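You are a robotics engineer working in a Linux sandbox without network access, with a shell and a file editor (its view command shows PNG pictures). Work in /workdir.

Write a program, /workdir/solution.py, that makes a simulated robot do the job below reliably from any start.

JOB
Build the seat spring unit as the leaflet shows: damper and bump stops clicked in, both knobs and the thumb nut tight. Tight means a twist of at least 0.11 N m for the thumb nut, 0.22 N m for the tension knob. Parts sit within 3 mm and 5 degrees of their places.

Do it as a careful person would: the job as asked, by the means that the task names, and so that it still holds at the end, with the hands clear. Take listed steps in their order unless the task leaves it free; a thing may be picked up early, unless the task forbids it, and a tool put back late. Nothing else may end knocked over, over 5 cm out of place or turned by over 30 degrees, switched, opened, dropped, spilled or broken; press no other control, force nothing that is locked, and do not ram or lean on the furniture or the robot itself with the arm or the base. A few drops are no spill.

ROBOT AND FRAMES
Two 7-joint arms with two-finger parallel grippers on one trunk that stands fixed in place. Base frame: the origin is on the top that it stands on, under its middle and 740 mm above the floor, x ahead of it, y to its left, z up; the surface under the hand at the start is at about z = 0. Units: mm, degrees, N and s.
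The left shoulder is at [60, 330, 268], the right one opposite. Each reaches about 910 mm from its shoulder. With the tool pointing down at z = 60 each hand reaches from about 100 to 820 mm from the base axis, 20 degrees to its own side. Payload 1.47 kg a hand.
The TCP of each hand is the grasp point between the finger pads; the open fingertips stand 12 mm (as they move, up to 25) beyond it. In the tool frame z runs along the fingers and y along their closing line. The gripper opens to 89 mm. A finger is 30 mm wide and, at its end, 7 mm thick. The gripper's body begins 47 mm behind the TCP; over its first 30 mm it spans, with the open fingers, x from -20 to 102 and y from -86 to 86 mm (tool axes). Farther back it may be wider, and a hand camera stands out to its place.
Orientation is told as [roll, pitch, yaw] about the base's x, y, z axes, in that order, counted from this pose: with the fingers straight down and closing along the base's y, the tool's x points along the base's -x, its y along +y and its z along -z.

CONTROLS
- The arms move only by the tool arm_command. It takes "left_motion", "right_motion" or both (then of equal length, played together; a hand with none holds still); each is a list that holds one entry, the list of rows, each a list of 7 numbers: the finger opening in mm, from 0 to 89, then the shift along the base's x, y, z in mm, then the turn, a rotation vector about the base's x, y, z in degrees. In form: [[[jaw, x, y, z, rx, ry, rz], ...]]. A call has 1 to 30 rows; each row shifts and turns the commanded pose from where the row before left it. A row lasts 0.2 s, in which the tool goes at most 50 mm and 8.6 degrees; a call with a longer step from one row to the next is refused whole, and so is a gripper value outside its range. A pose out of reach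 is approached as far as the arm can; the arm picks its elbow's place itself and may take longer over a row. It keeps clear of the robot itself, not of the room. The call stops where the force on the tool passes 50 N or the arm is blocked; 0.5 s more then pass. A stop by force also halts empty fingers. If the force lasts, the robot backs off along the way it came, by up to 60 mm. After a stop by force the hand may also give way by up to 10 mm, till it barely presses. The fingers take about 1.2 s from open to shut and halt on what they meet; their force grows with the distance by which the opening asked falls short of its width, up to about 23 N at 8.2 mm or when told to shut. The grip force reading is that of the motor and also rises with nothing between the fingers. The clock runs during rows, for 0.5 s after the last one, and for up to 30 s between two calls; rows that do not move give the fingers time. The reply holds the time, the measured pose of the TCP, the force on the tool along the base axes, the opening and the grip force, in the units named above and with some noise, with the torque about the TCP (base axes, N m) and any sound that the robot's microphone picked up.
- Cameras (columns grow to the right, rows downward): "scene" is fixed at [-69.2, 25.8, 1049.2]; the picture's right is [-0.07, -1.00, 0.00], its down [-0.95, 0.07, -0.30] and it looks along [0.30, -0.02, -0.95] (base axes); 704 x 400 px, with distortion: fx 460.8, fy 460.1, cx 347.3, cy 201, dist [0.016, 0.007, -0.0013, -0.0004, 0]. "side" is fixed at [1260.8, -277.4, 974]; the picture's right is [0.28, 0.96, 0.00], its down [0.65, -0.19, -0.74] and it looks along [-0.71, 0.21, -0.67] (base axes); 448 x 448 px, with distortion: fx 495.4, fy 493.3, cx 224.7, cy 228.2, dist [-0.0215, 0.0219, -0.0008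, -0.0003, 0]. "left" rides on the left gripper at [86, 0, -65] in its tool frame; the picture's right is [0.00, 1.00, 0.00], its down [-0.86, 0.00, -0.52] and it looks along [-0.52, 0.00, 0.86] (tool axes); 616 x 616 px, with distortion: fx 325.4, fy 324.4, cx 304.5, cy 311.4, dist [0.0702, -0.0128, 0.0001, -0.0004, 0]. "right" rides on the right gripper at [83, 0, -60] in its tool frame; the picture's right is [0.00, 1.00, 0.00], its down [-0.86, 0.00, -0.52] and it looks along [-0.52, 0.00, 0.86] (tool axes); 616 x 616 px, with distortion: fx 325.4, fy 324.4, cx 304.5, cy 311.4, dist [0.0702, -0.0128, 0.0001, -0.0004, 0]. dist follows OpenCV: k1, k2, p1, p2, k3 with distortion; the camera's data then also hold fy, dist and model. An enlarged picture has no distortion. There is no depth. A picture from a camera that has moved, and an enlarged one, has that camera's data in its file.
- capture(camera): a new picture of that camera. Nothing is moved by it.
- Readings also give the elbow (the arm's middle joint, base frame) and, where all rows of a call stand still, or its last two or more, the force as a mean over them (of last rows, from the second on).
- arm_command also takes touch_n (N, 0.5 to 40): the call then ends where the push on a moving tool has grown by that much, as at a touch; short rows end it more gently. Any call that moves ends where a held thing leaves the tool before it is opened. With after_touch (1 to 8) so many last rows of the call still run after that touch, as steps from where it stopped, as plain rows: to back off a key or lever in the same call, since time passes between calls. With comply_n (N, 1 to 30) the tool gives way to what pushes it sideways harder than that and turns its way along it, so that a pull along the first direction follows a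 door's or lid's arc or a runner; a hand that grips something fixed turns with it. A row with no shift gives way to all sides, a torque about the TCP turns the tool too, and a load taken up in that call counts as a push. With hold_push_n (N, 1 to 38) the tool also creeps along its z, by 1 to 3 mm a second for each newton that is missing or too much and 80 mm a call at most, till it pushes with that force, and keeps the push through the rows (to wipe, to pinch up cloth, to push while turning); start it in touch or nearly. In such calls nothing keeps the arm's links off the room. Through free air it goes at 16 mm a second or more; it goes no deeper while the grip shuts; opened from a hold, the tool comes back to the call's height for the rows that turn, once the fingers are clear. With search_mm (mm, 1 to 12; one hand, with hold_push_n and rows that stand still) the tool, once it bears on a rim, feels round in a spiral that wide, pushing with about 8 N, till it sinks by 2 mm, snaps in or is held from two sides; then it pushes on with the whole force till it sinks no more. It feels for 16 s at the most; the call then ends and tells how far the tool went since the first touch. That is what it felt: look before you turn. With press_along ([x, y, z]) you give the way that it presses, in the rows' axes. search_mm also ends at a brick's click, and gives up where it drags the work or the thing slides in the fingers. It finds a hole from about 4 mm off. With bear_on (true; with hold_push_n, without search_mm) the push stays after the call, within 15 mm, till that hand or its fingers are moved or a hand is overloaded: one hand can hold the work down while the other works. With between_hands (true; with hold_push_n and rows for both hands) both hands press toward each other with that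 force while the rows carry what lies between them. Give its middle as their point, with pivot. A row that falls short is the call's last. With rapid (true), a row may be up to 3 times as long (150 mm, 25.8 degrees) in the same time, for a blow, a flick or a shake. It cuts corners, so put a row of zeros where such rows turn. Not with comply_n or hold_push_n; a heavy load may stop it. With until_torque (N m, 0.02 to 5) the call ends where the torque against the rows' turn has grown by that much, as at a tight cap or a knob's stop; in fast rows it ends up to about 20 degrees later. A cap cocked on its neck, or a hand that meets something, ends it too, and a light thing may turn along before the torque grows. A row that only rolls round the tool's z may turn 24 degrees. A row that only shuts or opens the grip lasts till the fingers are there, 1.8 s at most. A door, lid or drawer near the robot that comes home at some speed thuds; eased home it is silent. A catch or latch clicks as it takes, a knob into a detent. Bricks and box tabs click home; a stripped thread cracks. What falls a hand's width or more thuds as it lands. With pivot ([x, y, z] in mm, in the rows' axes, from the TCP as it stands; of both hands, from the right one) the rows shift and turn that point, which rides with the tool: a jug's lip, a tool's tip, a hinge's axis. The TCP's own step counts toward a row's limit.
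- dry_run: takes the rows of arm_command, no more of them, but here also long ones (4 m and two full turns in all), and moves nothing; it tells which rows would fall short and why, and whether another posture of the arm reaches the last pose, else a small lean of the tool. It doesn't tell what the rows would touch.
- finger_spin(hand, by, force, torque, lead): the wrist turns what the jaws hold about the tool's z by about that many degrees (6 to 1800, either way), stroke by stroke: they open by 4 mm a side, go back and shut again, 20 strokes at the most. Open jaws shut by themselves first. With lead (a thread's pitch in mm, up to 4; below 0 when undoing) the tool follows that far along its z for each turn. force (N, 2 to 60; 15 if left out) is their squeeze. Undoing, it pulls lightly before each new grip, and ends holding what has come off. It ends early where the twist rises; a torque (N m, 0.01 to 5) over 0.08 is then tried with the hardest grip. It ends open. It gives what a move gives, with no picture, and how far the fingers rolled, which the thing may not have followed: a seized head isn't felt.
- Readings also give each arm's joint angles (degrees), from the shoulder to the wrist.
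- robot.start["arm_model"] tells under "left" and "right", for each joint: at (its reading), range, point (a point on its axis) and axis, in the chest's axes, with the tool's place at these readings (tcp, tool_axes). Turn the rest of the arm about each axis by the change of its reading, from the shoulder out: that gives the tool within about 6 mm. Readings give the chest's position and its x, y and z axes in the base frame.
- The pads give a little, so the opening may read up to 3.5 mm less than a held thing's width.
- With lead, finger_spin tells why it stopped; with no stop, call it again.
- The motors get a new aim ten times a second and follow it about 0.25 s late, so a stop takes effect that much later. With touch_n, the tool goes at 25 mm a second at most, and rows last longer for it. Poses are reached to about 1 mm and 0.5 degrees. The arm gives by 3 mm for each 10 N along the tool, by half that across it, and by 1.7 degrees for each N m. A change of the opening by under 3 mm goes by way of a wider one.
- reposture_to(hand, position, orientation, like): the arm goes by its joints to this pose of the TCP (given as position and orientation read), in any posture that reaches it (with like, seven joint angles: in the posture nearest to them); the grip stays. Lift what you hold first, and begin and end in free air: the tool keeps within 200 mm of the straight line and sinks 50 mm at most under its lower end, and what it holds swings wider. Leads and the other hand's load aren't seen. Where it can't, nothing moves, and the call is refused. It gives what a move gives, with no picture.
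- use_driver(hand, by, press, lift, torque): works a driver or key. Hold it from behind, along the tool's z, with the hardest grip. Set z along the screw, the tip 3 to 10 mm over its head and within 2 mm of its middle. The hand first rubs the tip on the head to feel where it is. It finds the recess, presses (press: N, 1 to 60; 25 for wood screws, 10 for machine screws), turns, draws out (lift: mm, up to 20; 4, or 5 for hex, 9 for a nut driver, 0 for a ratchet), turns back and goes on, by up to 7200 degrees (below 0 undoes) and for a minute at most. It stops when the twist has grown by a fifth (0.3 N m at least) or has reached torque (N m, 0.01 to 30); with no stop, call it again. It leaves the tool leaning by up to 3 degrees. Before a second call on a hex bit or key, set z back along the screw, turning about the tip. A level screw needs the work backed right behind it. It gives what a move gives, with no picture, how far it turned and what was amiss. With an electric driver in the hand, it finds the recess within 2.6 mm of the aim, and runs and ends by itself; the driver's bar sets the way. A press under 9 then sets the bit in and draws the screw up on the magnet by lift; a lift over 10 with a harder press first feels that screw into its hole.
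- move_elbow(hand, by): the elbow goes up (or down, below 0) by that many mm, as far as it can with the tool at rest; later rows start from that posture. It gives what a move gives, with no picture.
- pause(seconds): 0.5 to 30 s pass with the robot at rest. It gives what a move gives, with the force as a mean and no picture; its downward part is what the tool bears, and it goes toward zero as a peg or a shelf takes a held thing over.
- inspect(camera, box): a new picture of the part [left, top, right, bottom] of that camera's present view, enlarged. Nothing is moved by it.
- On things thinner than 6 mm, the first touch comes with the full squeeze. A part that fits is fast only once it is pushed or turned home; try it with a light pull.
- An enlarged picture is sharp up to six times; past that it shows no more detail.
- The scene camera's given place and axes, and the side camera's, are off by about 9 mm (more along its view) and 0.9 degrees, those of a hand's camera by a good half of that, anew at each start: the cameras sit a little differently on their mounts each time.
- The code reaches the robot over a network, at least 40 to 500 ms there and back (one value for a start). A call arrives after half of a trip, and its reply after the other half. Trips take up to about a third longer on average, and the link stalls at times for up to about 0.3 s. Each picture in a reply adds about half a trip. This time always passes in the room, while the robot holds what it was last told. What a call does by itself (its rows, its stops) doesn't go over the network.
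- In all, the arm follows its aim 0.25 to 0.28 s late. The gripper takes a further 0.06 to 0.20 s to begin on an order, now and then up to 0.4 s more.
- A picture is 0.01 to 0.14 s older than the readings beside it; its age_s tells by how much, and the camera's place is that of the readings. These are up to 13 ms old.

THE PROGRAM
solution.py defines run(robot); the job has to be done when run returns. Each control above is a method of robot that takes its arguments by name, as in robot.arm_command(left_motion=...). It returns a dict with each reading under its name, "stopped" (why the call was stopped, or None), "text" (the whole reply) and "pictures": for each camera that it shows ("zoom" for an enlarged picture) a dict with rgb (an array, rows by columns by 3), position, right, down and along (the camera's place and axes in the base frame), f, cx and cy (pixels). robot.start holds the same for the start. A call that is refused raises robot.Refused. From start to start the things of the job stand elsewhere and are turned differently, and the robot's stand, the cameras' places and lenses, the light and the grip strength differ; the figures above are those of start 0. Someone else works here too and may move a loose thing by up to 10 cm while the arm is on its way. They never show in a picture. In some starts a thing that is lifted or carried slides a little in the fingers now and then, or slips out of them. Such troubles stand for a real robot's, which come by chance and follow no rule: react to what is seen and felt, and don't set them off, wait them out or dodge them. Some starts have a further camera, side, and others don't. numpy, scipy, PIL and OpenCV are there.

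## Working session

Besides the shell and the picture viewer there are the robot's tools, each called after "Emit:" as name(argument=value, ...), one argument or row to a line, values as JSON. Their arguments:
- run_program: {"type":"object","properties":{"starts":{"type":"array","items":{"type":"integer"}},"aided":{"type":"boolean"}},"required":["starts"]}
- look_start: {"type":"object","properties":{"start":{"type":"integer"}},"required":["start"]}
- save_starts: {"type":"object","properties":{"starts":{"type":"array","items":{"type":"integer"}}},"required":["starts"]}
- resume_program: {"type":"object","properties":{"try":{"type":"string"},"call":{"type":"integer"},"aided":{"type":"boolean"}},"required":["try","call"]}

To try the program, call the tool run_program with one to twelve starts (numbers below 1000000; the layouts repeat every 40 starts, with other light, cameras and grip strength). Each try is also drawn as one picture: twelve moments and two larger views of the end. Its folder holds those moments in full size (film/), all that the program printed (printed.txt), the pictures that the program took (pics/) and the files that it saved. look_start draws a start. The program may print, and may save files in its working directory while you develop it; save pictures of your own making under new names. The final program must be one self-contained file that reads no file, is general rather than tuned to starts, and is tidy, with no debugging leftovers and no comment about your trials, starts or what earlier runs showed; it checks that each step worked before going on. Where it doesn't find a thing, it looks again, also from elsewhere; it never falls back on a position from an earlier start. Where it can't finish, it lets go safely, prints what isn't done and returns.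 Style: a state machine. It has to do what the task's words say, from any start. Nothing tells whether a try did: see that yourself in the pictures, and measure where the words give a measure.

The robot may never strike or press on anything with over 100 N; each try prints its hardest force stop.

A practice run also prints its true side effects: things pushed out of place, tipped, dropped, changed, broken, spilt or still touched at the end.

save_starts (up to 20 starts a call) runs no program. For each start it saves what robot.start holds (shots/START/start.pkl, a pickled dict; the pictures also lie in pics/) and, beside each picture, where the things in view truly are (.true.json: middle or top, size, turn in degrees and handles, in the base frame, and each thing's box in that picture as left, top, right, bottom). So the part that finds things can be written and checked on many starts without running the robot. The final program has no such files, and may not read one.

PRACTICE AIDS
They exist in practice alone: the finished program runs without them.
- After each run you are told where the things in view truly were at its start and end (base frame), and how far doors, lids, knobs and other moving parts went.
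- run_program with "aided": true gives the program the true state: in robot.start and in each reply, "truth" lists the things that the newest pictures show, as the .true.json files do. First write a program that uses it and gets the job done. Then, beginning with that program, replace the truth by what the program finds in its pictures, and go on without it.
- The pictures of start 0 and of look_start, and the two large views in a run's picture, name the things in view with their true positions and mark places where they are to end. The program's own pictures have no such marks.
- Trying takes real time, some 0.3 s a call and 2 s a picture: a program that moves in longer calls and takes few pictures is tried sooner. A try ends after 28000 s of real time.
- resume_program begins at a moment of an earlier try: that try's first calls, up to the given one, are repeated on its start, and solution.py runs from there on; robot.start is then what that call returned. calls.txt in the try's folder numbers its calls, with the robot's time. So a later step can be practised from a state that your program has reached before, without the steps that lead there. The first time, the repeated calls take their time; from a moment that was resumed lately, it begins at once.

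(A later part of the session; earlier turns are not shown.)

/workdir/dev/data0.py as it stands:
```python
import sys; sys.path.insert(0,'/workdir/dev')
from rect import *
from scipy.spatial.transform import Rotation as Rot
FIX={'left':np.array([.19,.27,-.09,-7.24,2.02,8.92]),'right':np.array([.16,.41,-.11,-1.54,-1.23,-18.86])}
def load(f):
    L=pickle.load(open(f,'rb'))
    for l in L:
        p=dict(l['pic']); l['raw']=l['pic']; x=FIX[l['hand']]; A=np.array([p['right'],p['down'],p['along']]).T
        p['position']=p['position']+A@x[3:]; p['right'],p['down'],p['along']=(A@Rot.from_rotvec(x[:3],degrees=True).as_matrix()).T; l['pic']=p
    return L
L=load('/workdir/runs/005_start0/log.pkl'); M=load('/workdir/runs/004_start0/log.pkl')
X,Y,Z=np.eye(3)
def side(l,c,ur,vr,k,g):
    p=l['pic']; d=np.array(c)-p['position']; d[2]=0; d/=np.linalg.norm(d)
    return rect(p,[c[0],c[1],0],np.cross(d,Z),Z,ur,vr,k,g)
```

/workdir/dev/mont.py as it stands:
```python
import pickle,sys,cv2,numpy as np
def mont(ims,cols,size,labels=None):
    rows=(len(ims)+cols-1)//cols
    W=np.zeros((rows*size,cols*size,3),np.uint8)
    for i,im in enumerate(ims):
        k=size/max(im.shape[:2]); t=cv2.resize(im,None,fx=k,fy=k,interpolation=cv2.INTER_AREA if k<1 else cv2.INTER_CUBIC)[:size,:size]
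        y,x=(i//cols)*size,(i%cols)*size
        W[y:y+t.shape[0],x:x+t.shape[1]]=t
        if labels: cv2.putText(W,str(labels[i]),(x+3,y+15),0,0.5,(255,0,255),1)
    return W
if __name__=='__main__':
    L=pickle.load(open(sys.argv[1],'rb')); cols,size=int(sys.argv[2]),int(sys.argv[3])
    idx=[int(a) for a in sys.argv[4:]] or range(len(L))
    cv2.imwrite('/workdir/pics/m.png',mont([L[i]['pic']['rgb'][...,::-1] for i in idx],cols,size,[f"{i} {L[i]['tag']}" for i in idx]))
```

View /workdir/pics/leaf.png

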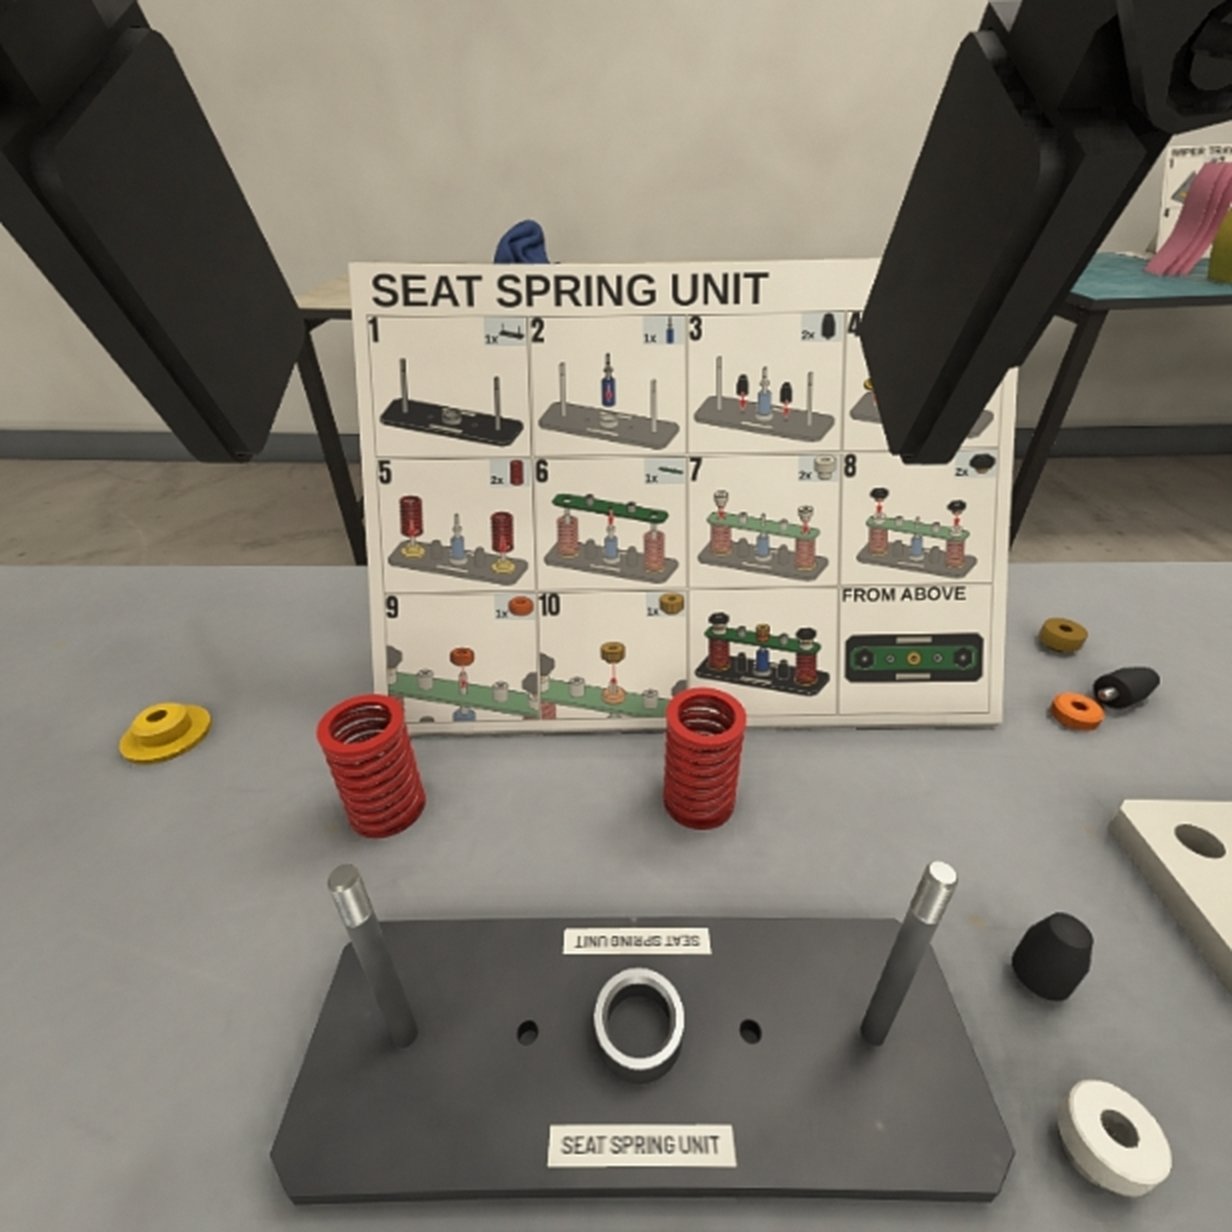

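```bash
cd /workdir && python dev/mont.py runs/004_start0/log.pkl 7 250 && python -c "
import pickle
L=pickle.load(open('runs/004_start0/log.pkl','rb')); print(len(L))"
```

```text
33
```

View /workdir/pics/m.png

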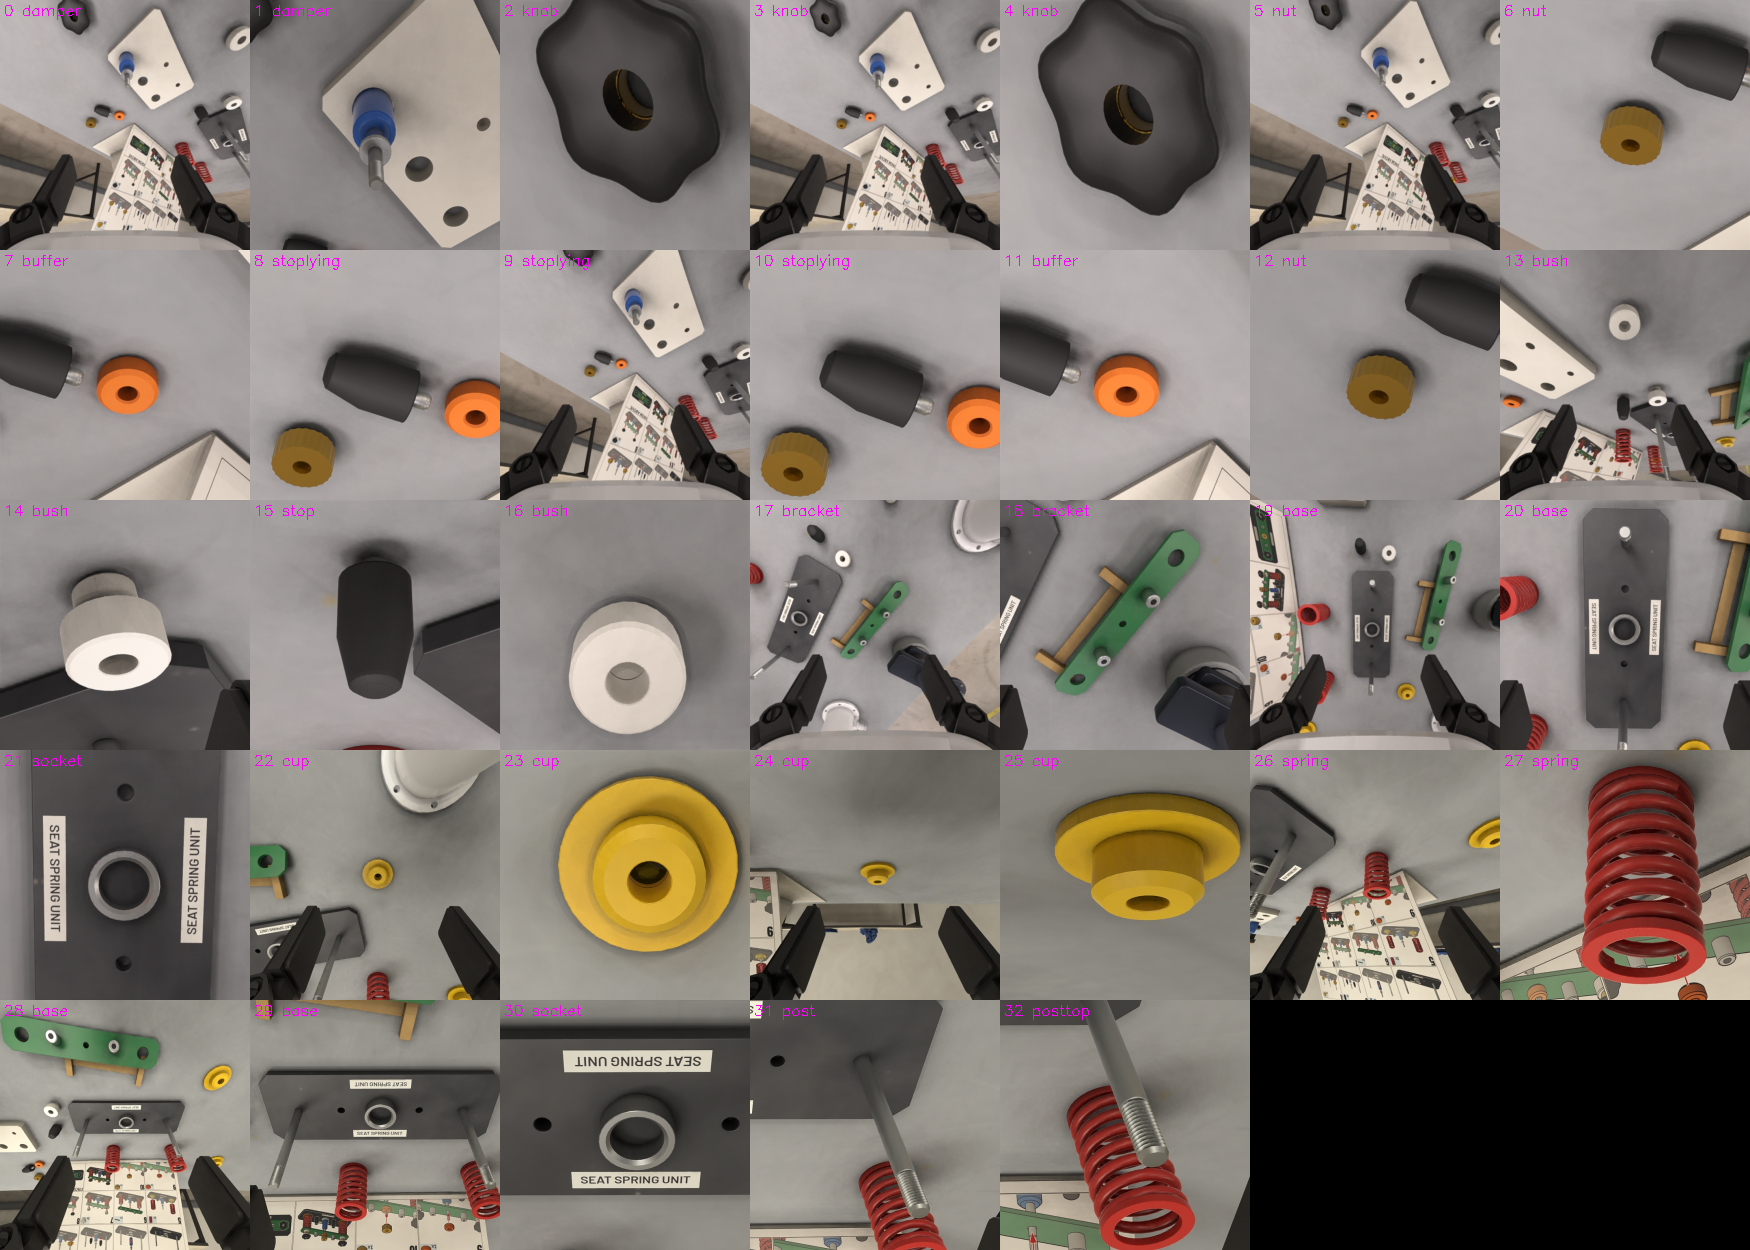

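```bash
cd /workdir && python -c "
import pickle,cv2,numpy as np,sys
sys.path.insert(0,'dev')
from mont import mont
ims=[pickle.load(open(f'shots/{i}/start.pkl','rb'))['pictures']['right']['rgb'][:440,88:528,::-1] for i in range(40)]
cv2.imwrite('pics/m.png',mont(ims,8,235,list(range(40))))"
```

```text
(no output)
```

View /workdir/pics/m.png

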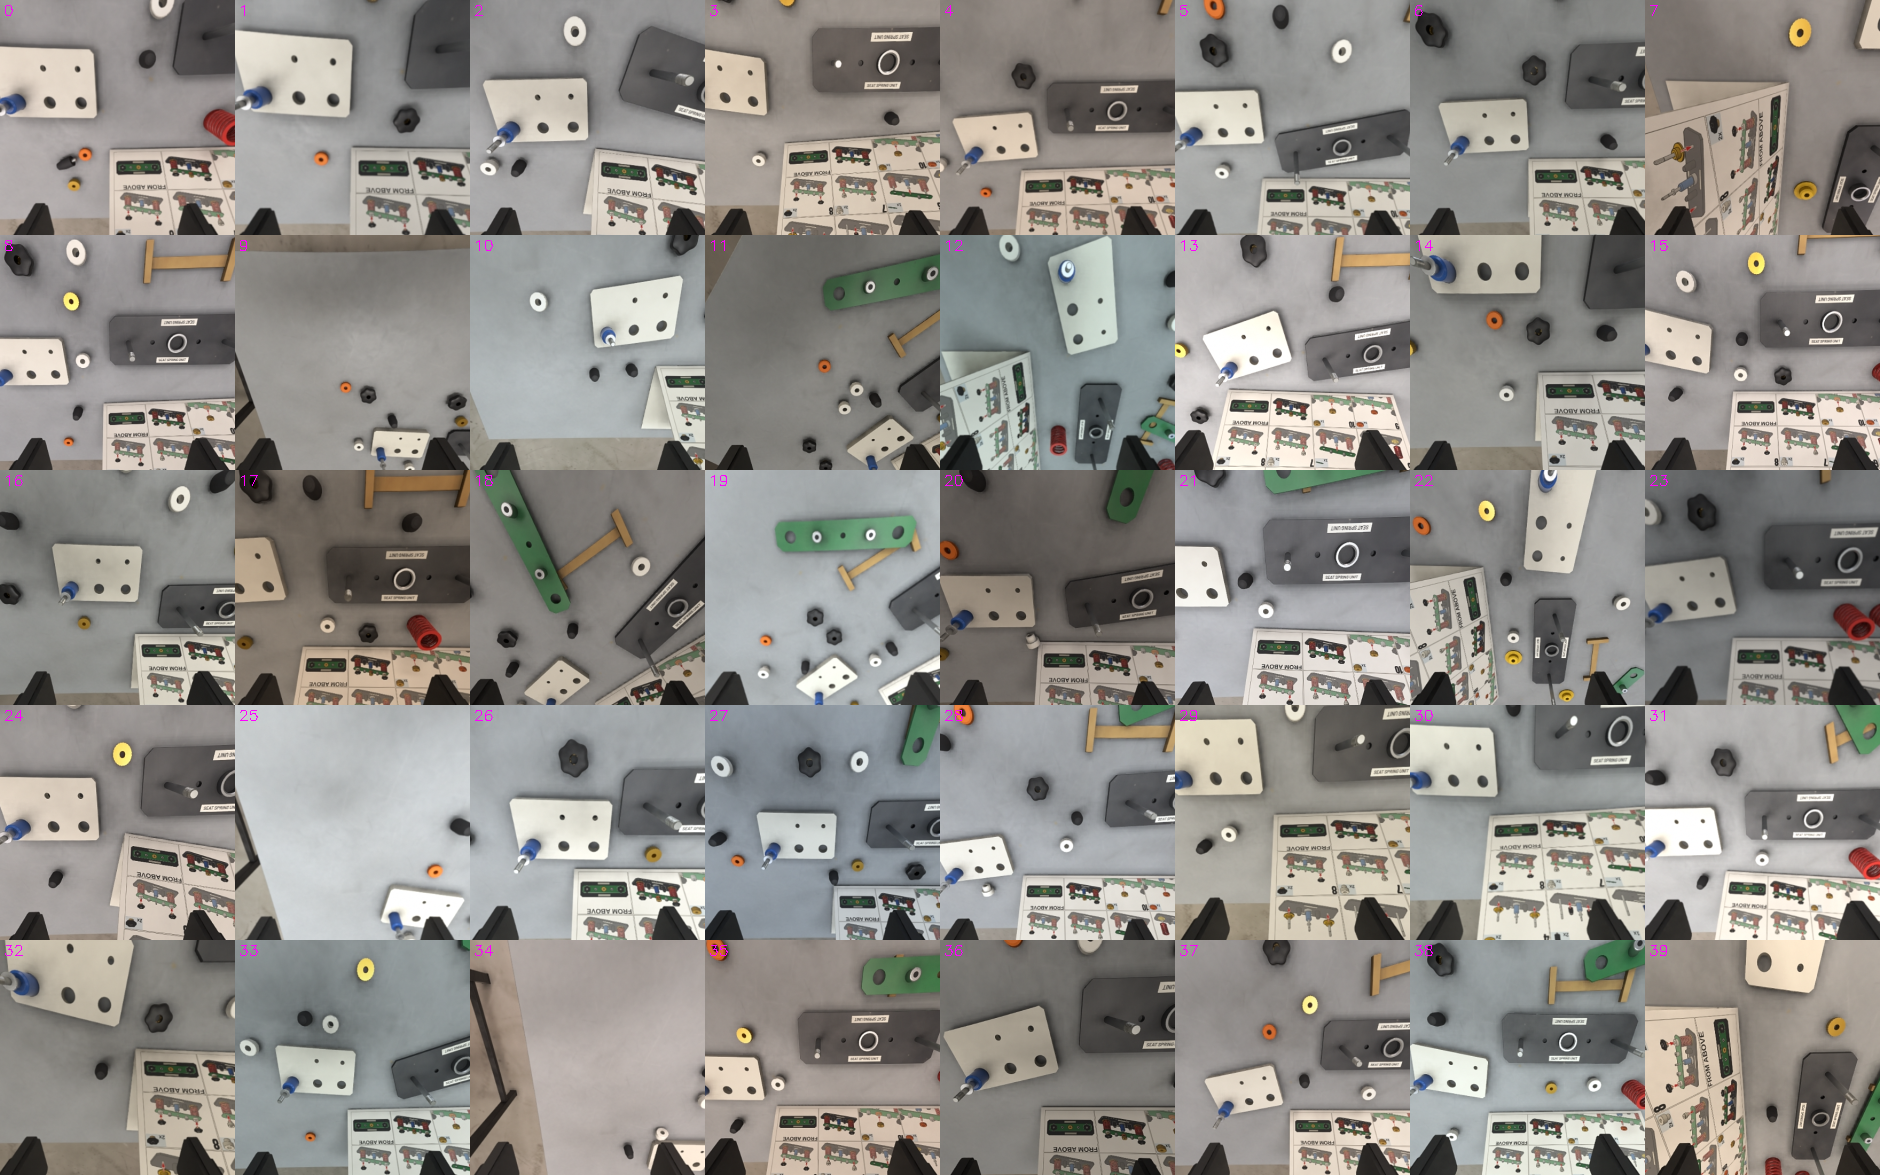

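```bash
cd /workdir && df -h . | tail -1 && cat dev/e_off.py && python dev/e_off.py; cat runs/006_start0/printed.txt | cut -c1-200 | head -60; cat runs/005_start0/pics/006_zoom.json
```

```text
/dev/vda        252G  1.8G   80G   3% /
import sys; sys.path.insert(0,'/workdir/dev')
from data0 import L,M,pickle
from kin import Kin
for f in('a_head','b_shapes','d_view'): exec(open(f'/workdir/src/{f}.py').read())
np.set_printoptions(precision=2,suppress=True,linewidth=200)
st=pickle.load(open('shots/0/start.pkl','rb'))
for h in HANDS:
    K=Kin(st['arm_model'][h],np.array([0,0,268.])); O=[];J=[];G=[];RR=[]; seen=set()
    for l in L+M:
        r=l['last']
        if l['hand']!=h or r['clock'] in seen: continue
        seen.add(r['clock']); o=r[h+'_orientation']; T=tool_pose(r[h+'_position'],o[2],o[1],o[0]); v=View(l['raw']); c=inverse(T)@v.given
        _,_,P,A=K.fk(np.radians(r[h+'_joint angles'])); O.append(c[:3,3]); J.append(T[:3,:3].T@np.cross(A[0],v.given[:3,3]-P[0]).T*np.pi/180); G.append(np.c_[T[:3,:3].T,T[:3,:3].T@np.diag(T[:3,3]/500)]); RR.append(c)
    O=np.array(O); print(h,len(O),O.mean(0),O.std(0), 'rot',np.std([turn_between(RR[0],c) for c in RR],0))
    for name,F in(('joints',np.array(J)),('affine',np.array(G))):
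        A=np.concatenate([np.tile(np.eye(3),(len(O),1,1)),F],2).reshape(-1,3+F.shape[2]); x=np.linalg.solve(A.T@A+np.diag([0]*3+[.01]*F.shape[2]),A.T@O.ravel()); print(name,x,(O.ravel()-A@x).reshape(-1,3).std(0))
left 15 [ 85.91  -0.09 -64.97] [0.51 0.57 0.34] rot [0.05 0.03 0.02]
joints [ 86.14  -0.22 -64.8    0.05   0.     0.04  -0.05   0.05  -0.08   0.06] [0.28 0.23 0.23]
affine [ 86.19   0.02 -65.21  -0.29  -0.8    0.12   0.73  -0.18  -0.01] [0.11 0.12 0.15]
right 24 [ 83.31   0.12 -59.96] [0.59 0.66 0.26] rot [0.04 0.05 0.04]
joints [ 83.18  -0.44 -59.94  -0.1   -0.01  -0.01  -0.    -0.03   0.06   0.22] [0.3  0.39 0.17]
affine [ 83.22   0.07 -59.31   0.22  -0.89   0.64   0.03   0.05  -0.14] [0.15 0.17 0.13]
right REP [ 430 -200  250] -90 0 [ 19. -16.   0. 129.  -0.  66. -71.] [0.] -> [430.1, -199.8, 250.1] [0.0, 0.0, -90.2] [19.8, -15.6, -0.4, 129.4, -0.1, 66.2, -70.3] 2.2 None
[0, 0, 0, 0, 0, 0] 1 [430.0, -199.8, 249.9] [0.0, 0.0, -90.1] 3.0
[0, 0, 0, 0, 0, 0] 1 [430.0, -199.8, 249.9] [0.0, 0.0, -90.1] 3.8
[0, 0, 0, 0, 0, 0] 1 [430.0, -199.8, 249.9] [0.0, 0.0, -90.1] 4.6
[0.2, 0, 0, 0, 0, 0] 1 [430.0, -199.8, 249.9] [0.0, 0.0, -90.1] 5.5
[0.2, 0, 0, 0, 0, 0] 1 [430.0, -199.8, 249.9] [0.0, 0.0, -90.1] 6.3
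[0.2, 0, 0, 0, 0, 0] 1 [430.0, -199.8, 249.9] [0.0, 0.0, -90.1] 7.1
[0.2, 0, 0, 0, 0, 0] 1 [431.0, -199.8, 249.9] [0.0, 0.0, -90.1] 8.0
[0.2, 0, 0, 0, 0, 0] 1 [431.0, -199.7, 249.9] [0.0, 0.0, -90.1] 8.8
[0.2, 0, 0, 0, 0, 0] 1 [431.0, -199.7, 250.0] [0.0, 0.0, -90.1] 9.6
[0.2, 0, 0, 0, 0, 0] 1 [431.0, -199.7, 250.0] [0.0, 0.0, -90.1] 10.4
[0.2, 0, 0, 0, 0, 0] 1 [431.0, -199.7, 250.0] [0.0, 0.0, -90.1] 11.2
[-0.2, 0, 0, 0, 0, 0] 1 [431.0, -199.7, 249.9] [0.0, 0.0, -90.1] 12.1
[-0.2, 0, 0, 0, 0, 0] 1 [431.0, -199.7, 249.9] [0.0, 0.0, -90.1] 12.9
[-0.2, 0, 0, 0, 0, 0] 1 [431.0, -199.7, 249.9] [0.0, 0.0, -90.1] 13.7
[-0.2, 0, 0, 0, 0, 0] 1 [431.0, -199.7, 249.9] [0.0, 0.0, -90.1] 14.6
[-0.2, 0, 0, 0, 0, 0] 1 [431.0, -199.7, 250.0] [0.0, 0.0, -90.1] 15.4
[0, 0, -20, 0, 0, 0] 3 [430.5, -199.6, 190.0] [0.0, 0.0, -90.1] 16.6
[0, 0, 0, 0, 0, 0] 1 [430.4, -199.6, 190.3] [0.0, 0.0, -90.1] 17.4
[0, 0, 20, 0, 0, 0] 3 [430.1, -199.9, 250.2] [0.1, 0.1, -90.1] 18.6
[0, 0, -20, 0, 0, 0] 3 [430.1, -199.5, 190.4] [0.0, 0.0, -90.1] 19.9
[0, 0, 0, 0, 0, 0] 1 [430.1, -199.6, 190.8] [0.0, 0.0, -90.1] 20.7
[0, 0, 20, 0, 0, 0] 3 [431.1, -199.9, 250.2] [0.1, 0.1, -90.1] 21.9
[0, 0, -20, 0, 0, 0] 3 [431.0, -200.1, 190.0] [-0.1, 0.0, -90.1] 23.1
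[0, 0, 0, 0, 0, 0] 1 [430.9, -200.1, 190.4] [0.0, 0.0, -90.1] 24.0
[0, 0, 20, 0, 0, 0] 3 [431.0, -200.2, 250.0] [0.1, 0.1, -90.1] 25.2
[0, 0, 0, 0.1, 0, 0] 1 [431.2, -200.0, 249.8] [0.0, 0.0, -90.1] 26.0
[0, 0, 0, 0.1, 0, 0] 1 [431.1, -200.0, 249.8] [0.0, 0.0, -90.1] 26.8
[0, 0, 0, 0.1, 0, 0] 1 [431.1, -200.0, 249.8] [0.0, 0.0, -90.1] 27.6
[0, 0, 0, 0.1, 0, 0] 1 [431.1, -200.2, 249.7] [0.1, 0.5, -90.1] 28.4
[0, 0, 0, 0.1, 0, 0] 1 [431.1, -200.1, 249.7] [0.1, 0.5, -90.1] 29.3
[0, 0, -2, 0, 0, 0] 2 [431.1, -200.2, 246.5] [0.0, 0.5, -90.1] 30.3
[0, 0, -2, 0, 0, 0] 2 [431.1, -200.1, 241.8] [0.0, 0.5, -90.1] 31.3
[0, 0, -2, 0, 0, 0] 2 [431.3, -200.3, 238.3] [0.0, 0.5, -90.1] 32.3
[0, 0, -2, 0, 0, 0] 2 [430.8, -200.0, 234.1] [0.1, 0.5, -90.1] 33.3
[0, 0, -2, 0, 0, 0] 2 [430.1, -199.8, 230.0] [0.0, 0.5, -90.1] 34.4
[0, 0, -2, 0, 0, 0] 2 [430.8, -200.3, 226.1] [0.0, 0.5, -90.1] 35.4
[430.7, -200.3, 226.0] [0.1, 0.5, -90.1]
[430.7, -200.3, 226.0] [0.1, 0.5, -90.1]
[430.7, -200.3, 226.0] [0.1, 0.5, -90.1]
{'stopped': None, 'text': 'right hand would fall short: row 1 (row 1: the arm is stretched; short by 290.0 mm and 0.0 degrees; no clear posture reaches the last pose from here)', 'right hand would fal
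right hand would fall short: row 1 (row 1: the arm would meet the robot's body; short by 104.0 mm and 0.0 degrees; no clear posture reaches the last pose from here)
right hand would fall short: row 1 (row 1: the arm would meet the robot's body; short by 47.0 mm and 0.0 degrees; no clear posture reaches the last pose from here)
right hand would fall short: row 1 (row 1: the arm would meet the other arm; short by 33.0 mm and 0.0 degrees; no clear posture reaches the last pose from here; it does with the tool turned by [11.0, 
every row is in reachcat: runs/005_start0/pics/006_zoom.json: No such file or directory
```

```bash
cd /workdir && python -c "
import pickle,cv2,numpy as np,sys
sys.path.insert(0,'dev')
from mont import mont
ims=[];lab=[]
for i in range(40):
    p=pickle.load(open(f'shots/{i}/start.pkl','rb'))['pictures']
    if 'side' in p: ims.append(p['side']['rgb'][...,::-1]); lab.append(i)
print(lab)
cv2.imwrite('pics/m.png',mont(ims[:12],4,448,lab))"
```

```text
[0, 1, 2, 3, 4, 5, 6, 7, 8, 9, 10, 11, 12, 13, 14, 15, 16, 17, 18, 19, 20, 21, 22, 23, 24, 25, 26, 27, 28, 29, 30, 31, 32, 33, 34, 35, 36, 37, 38, 39]
```

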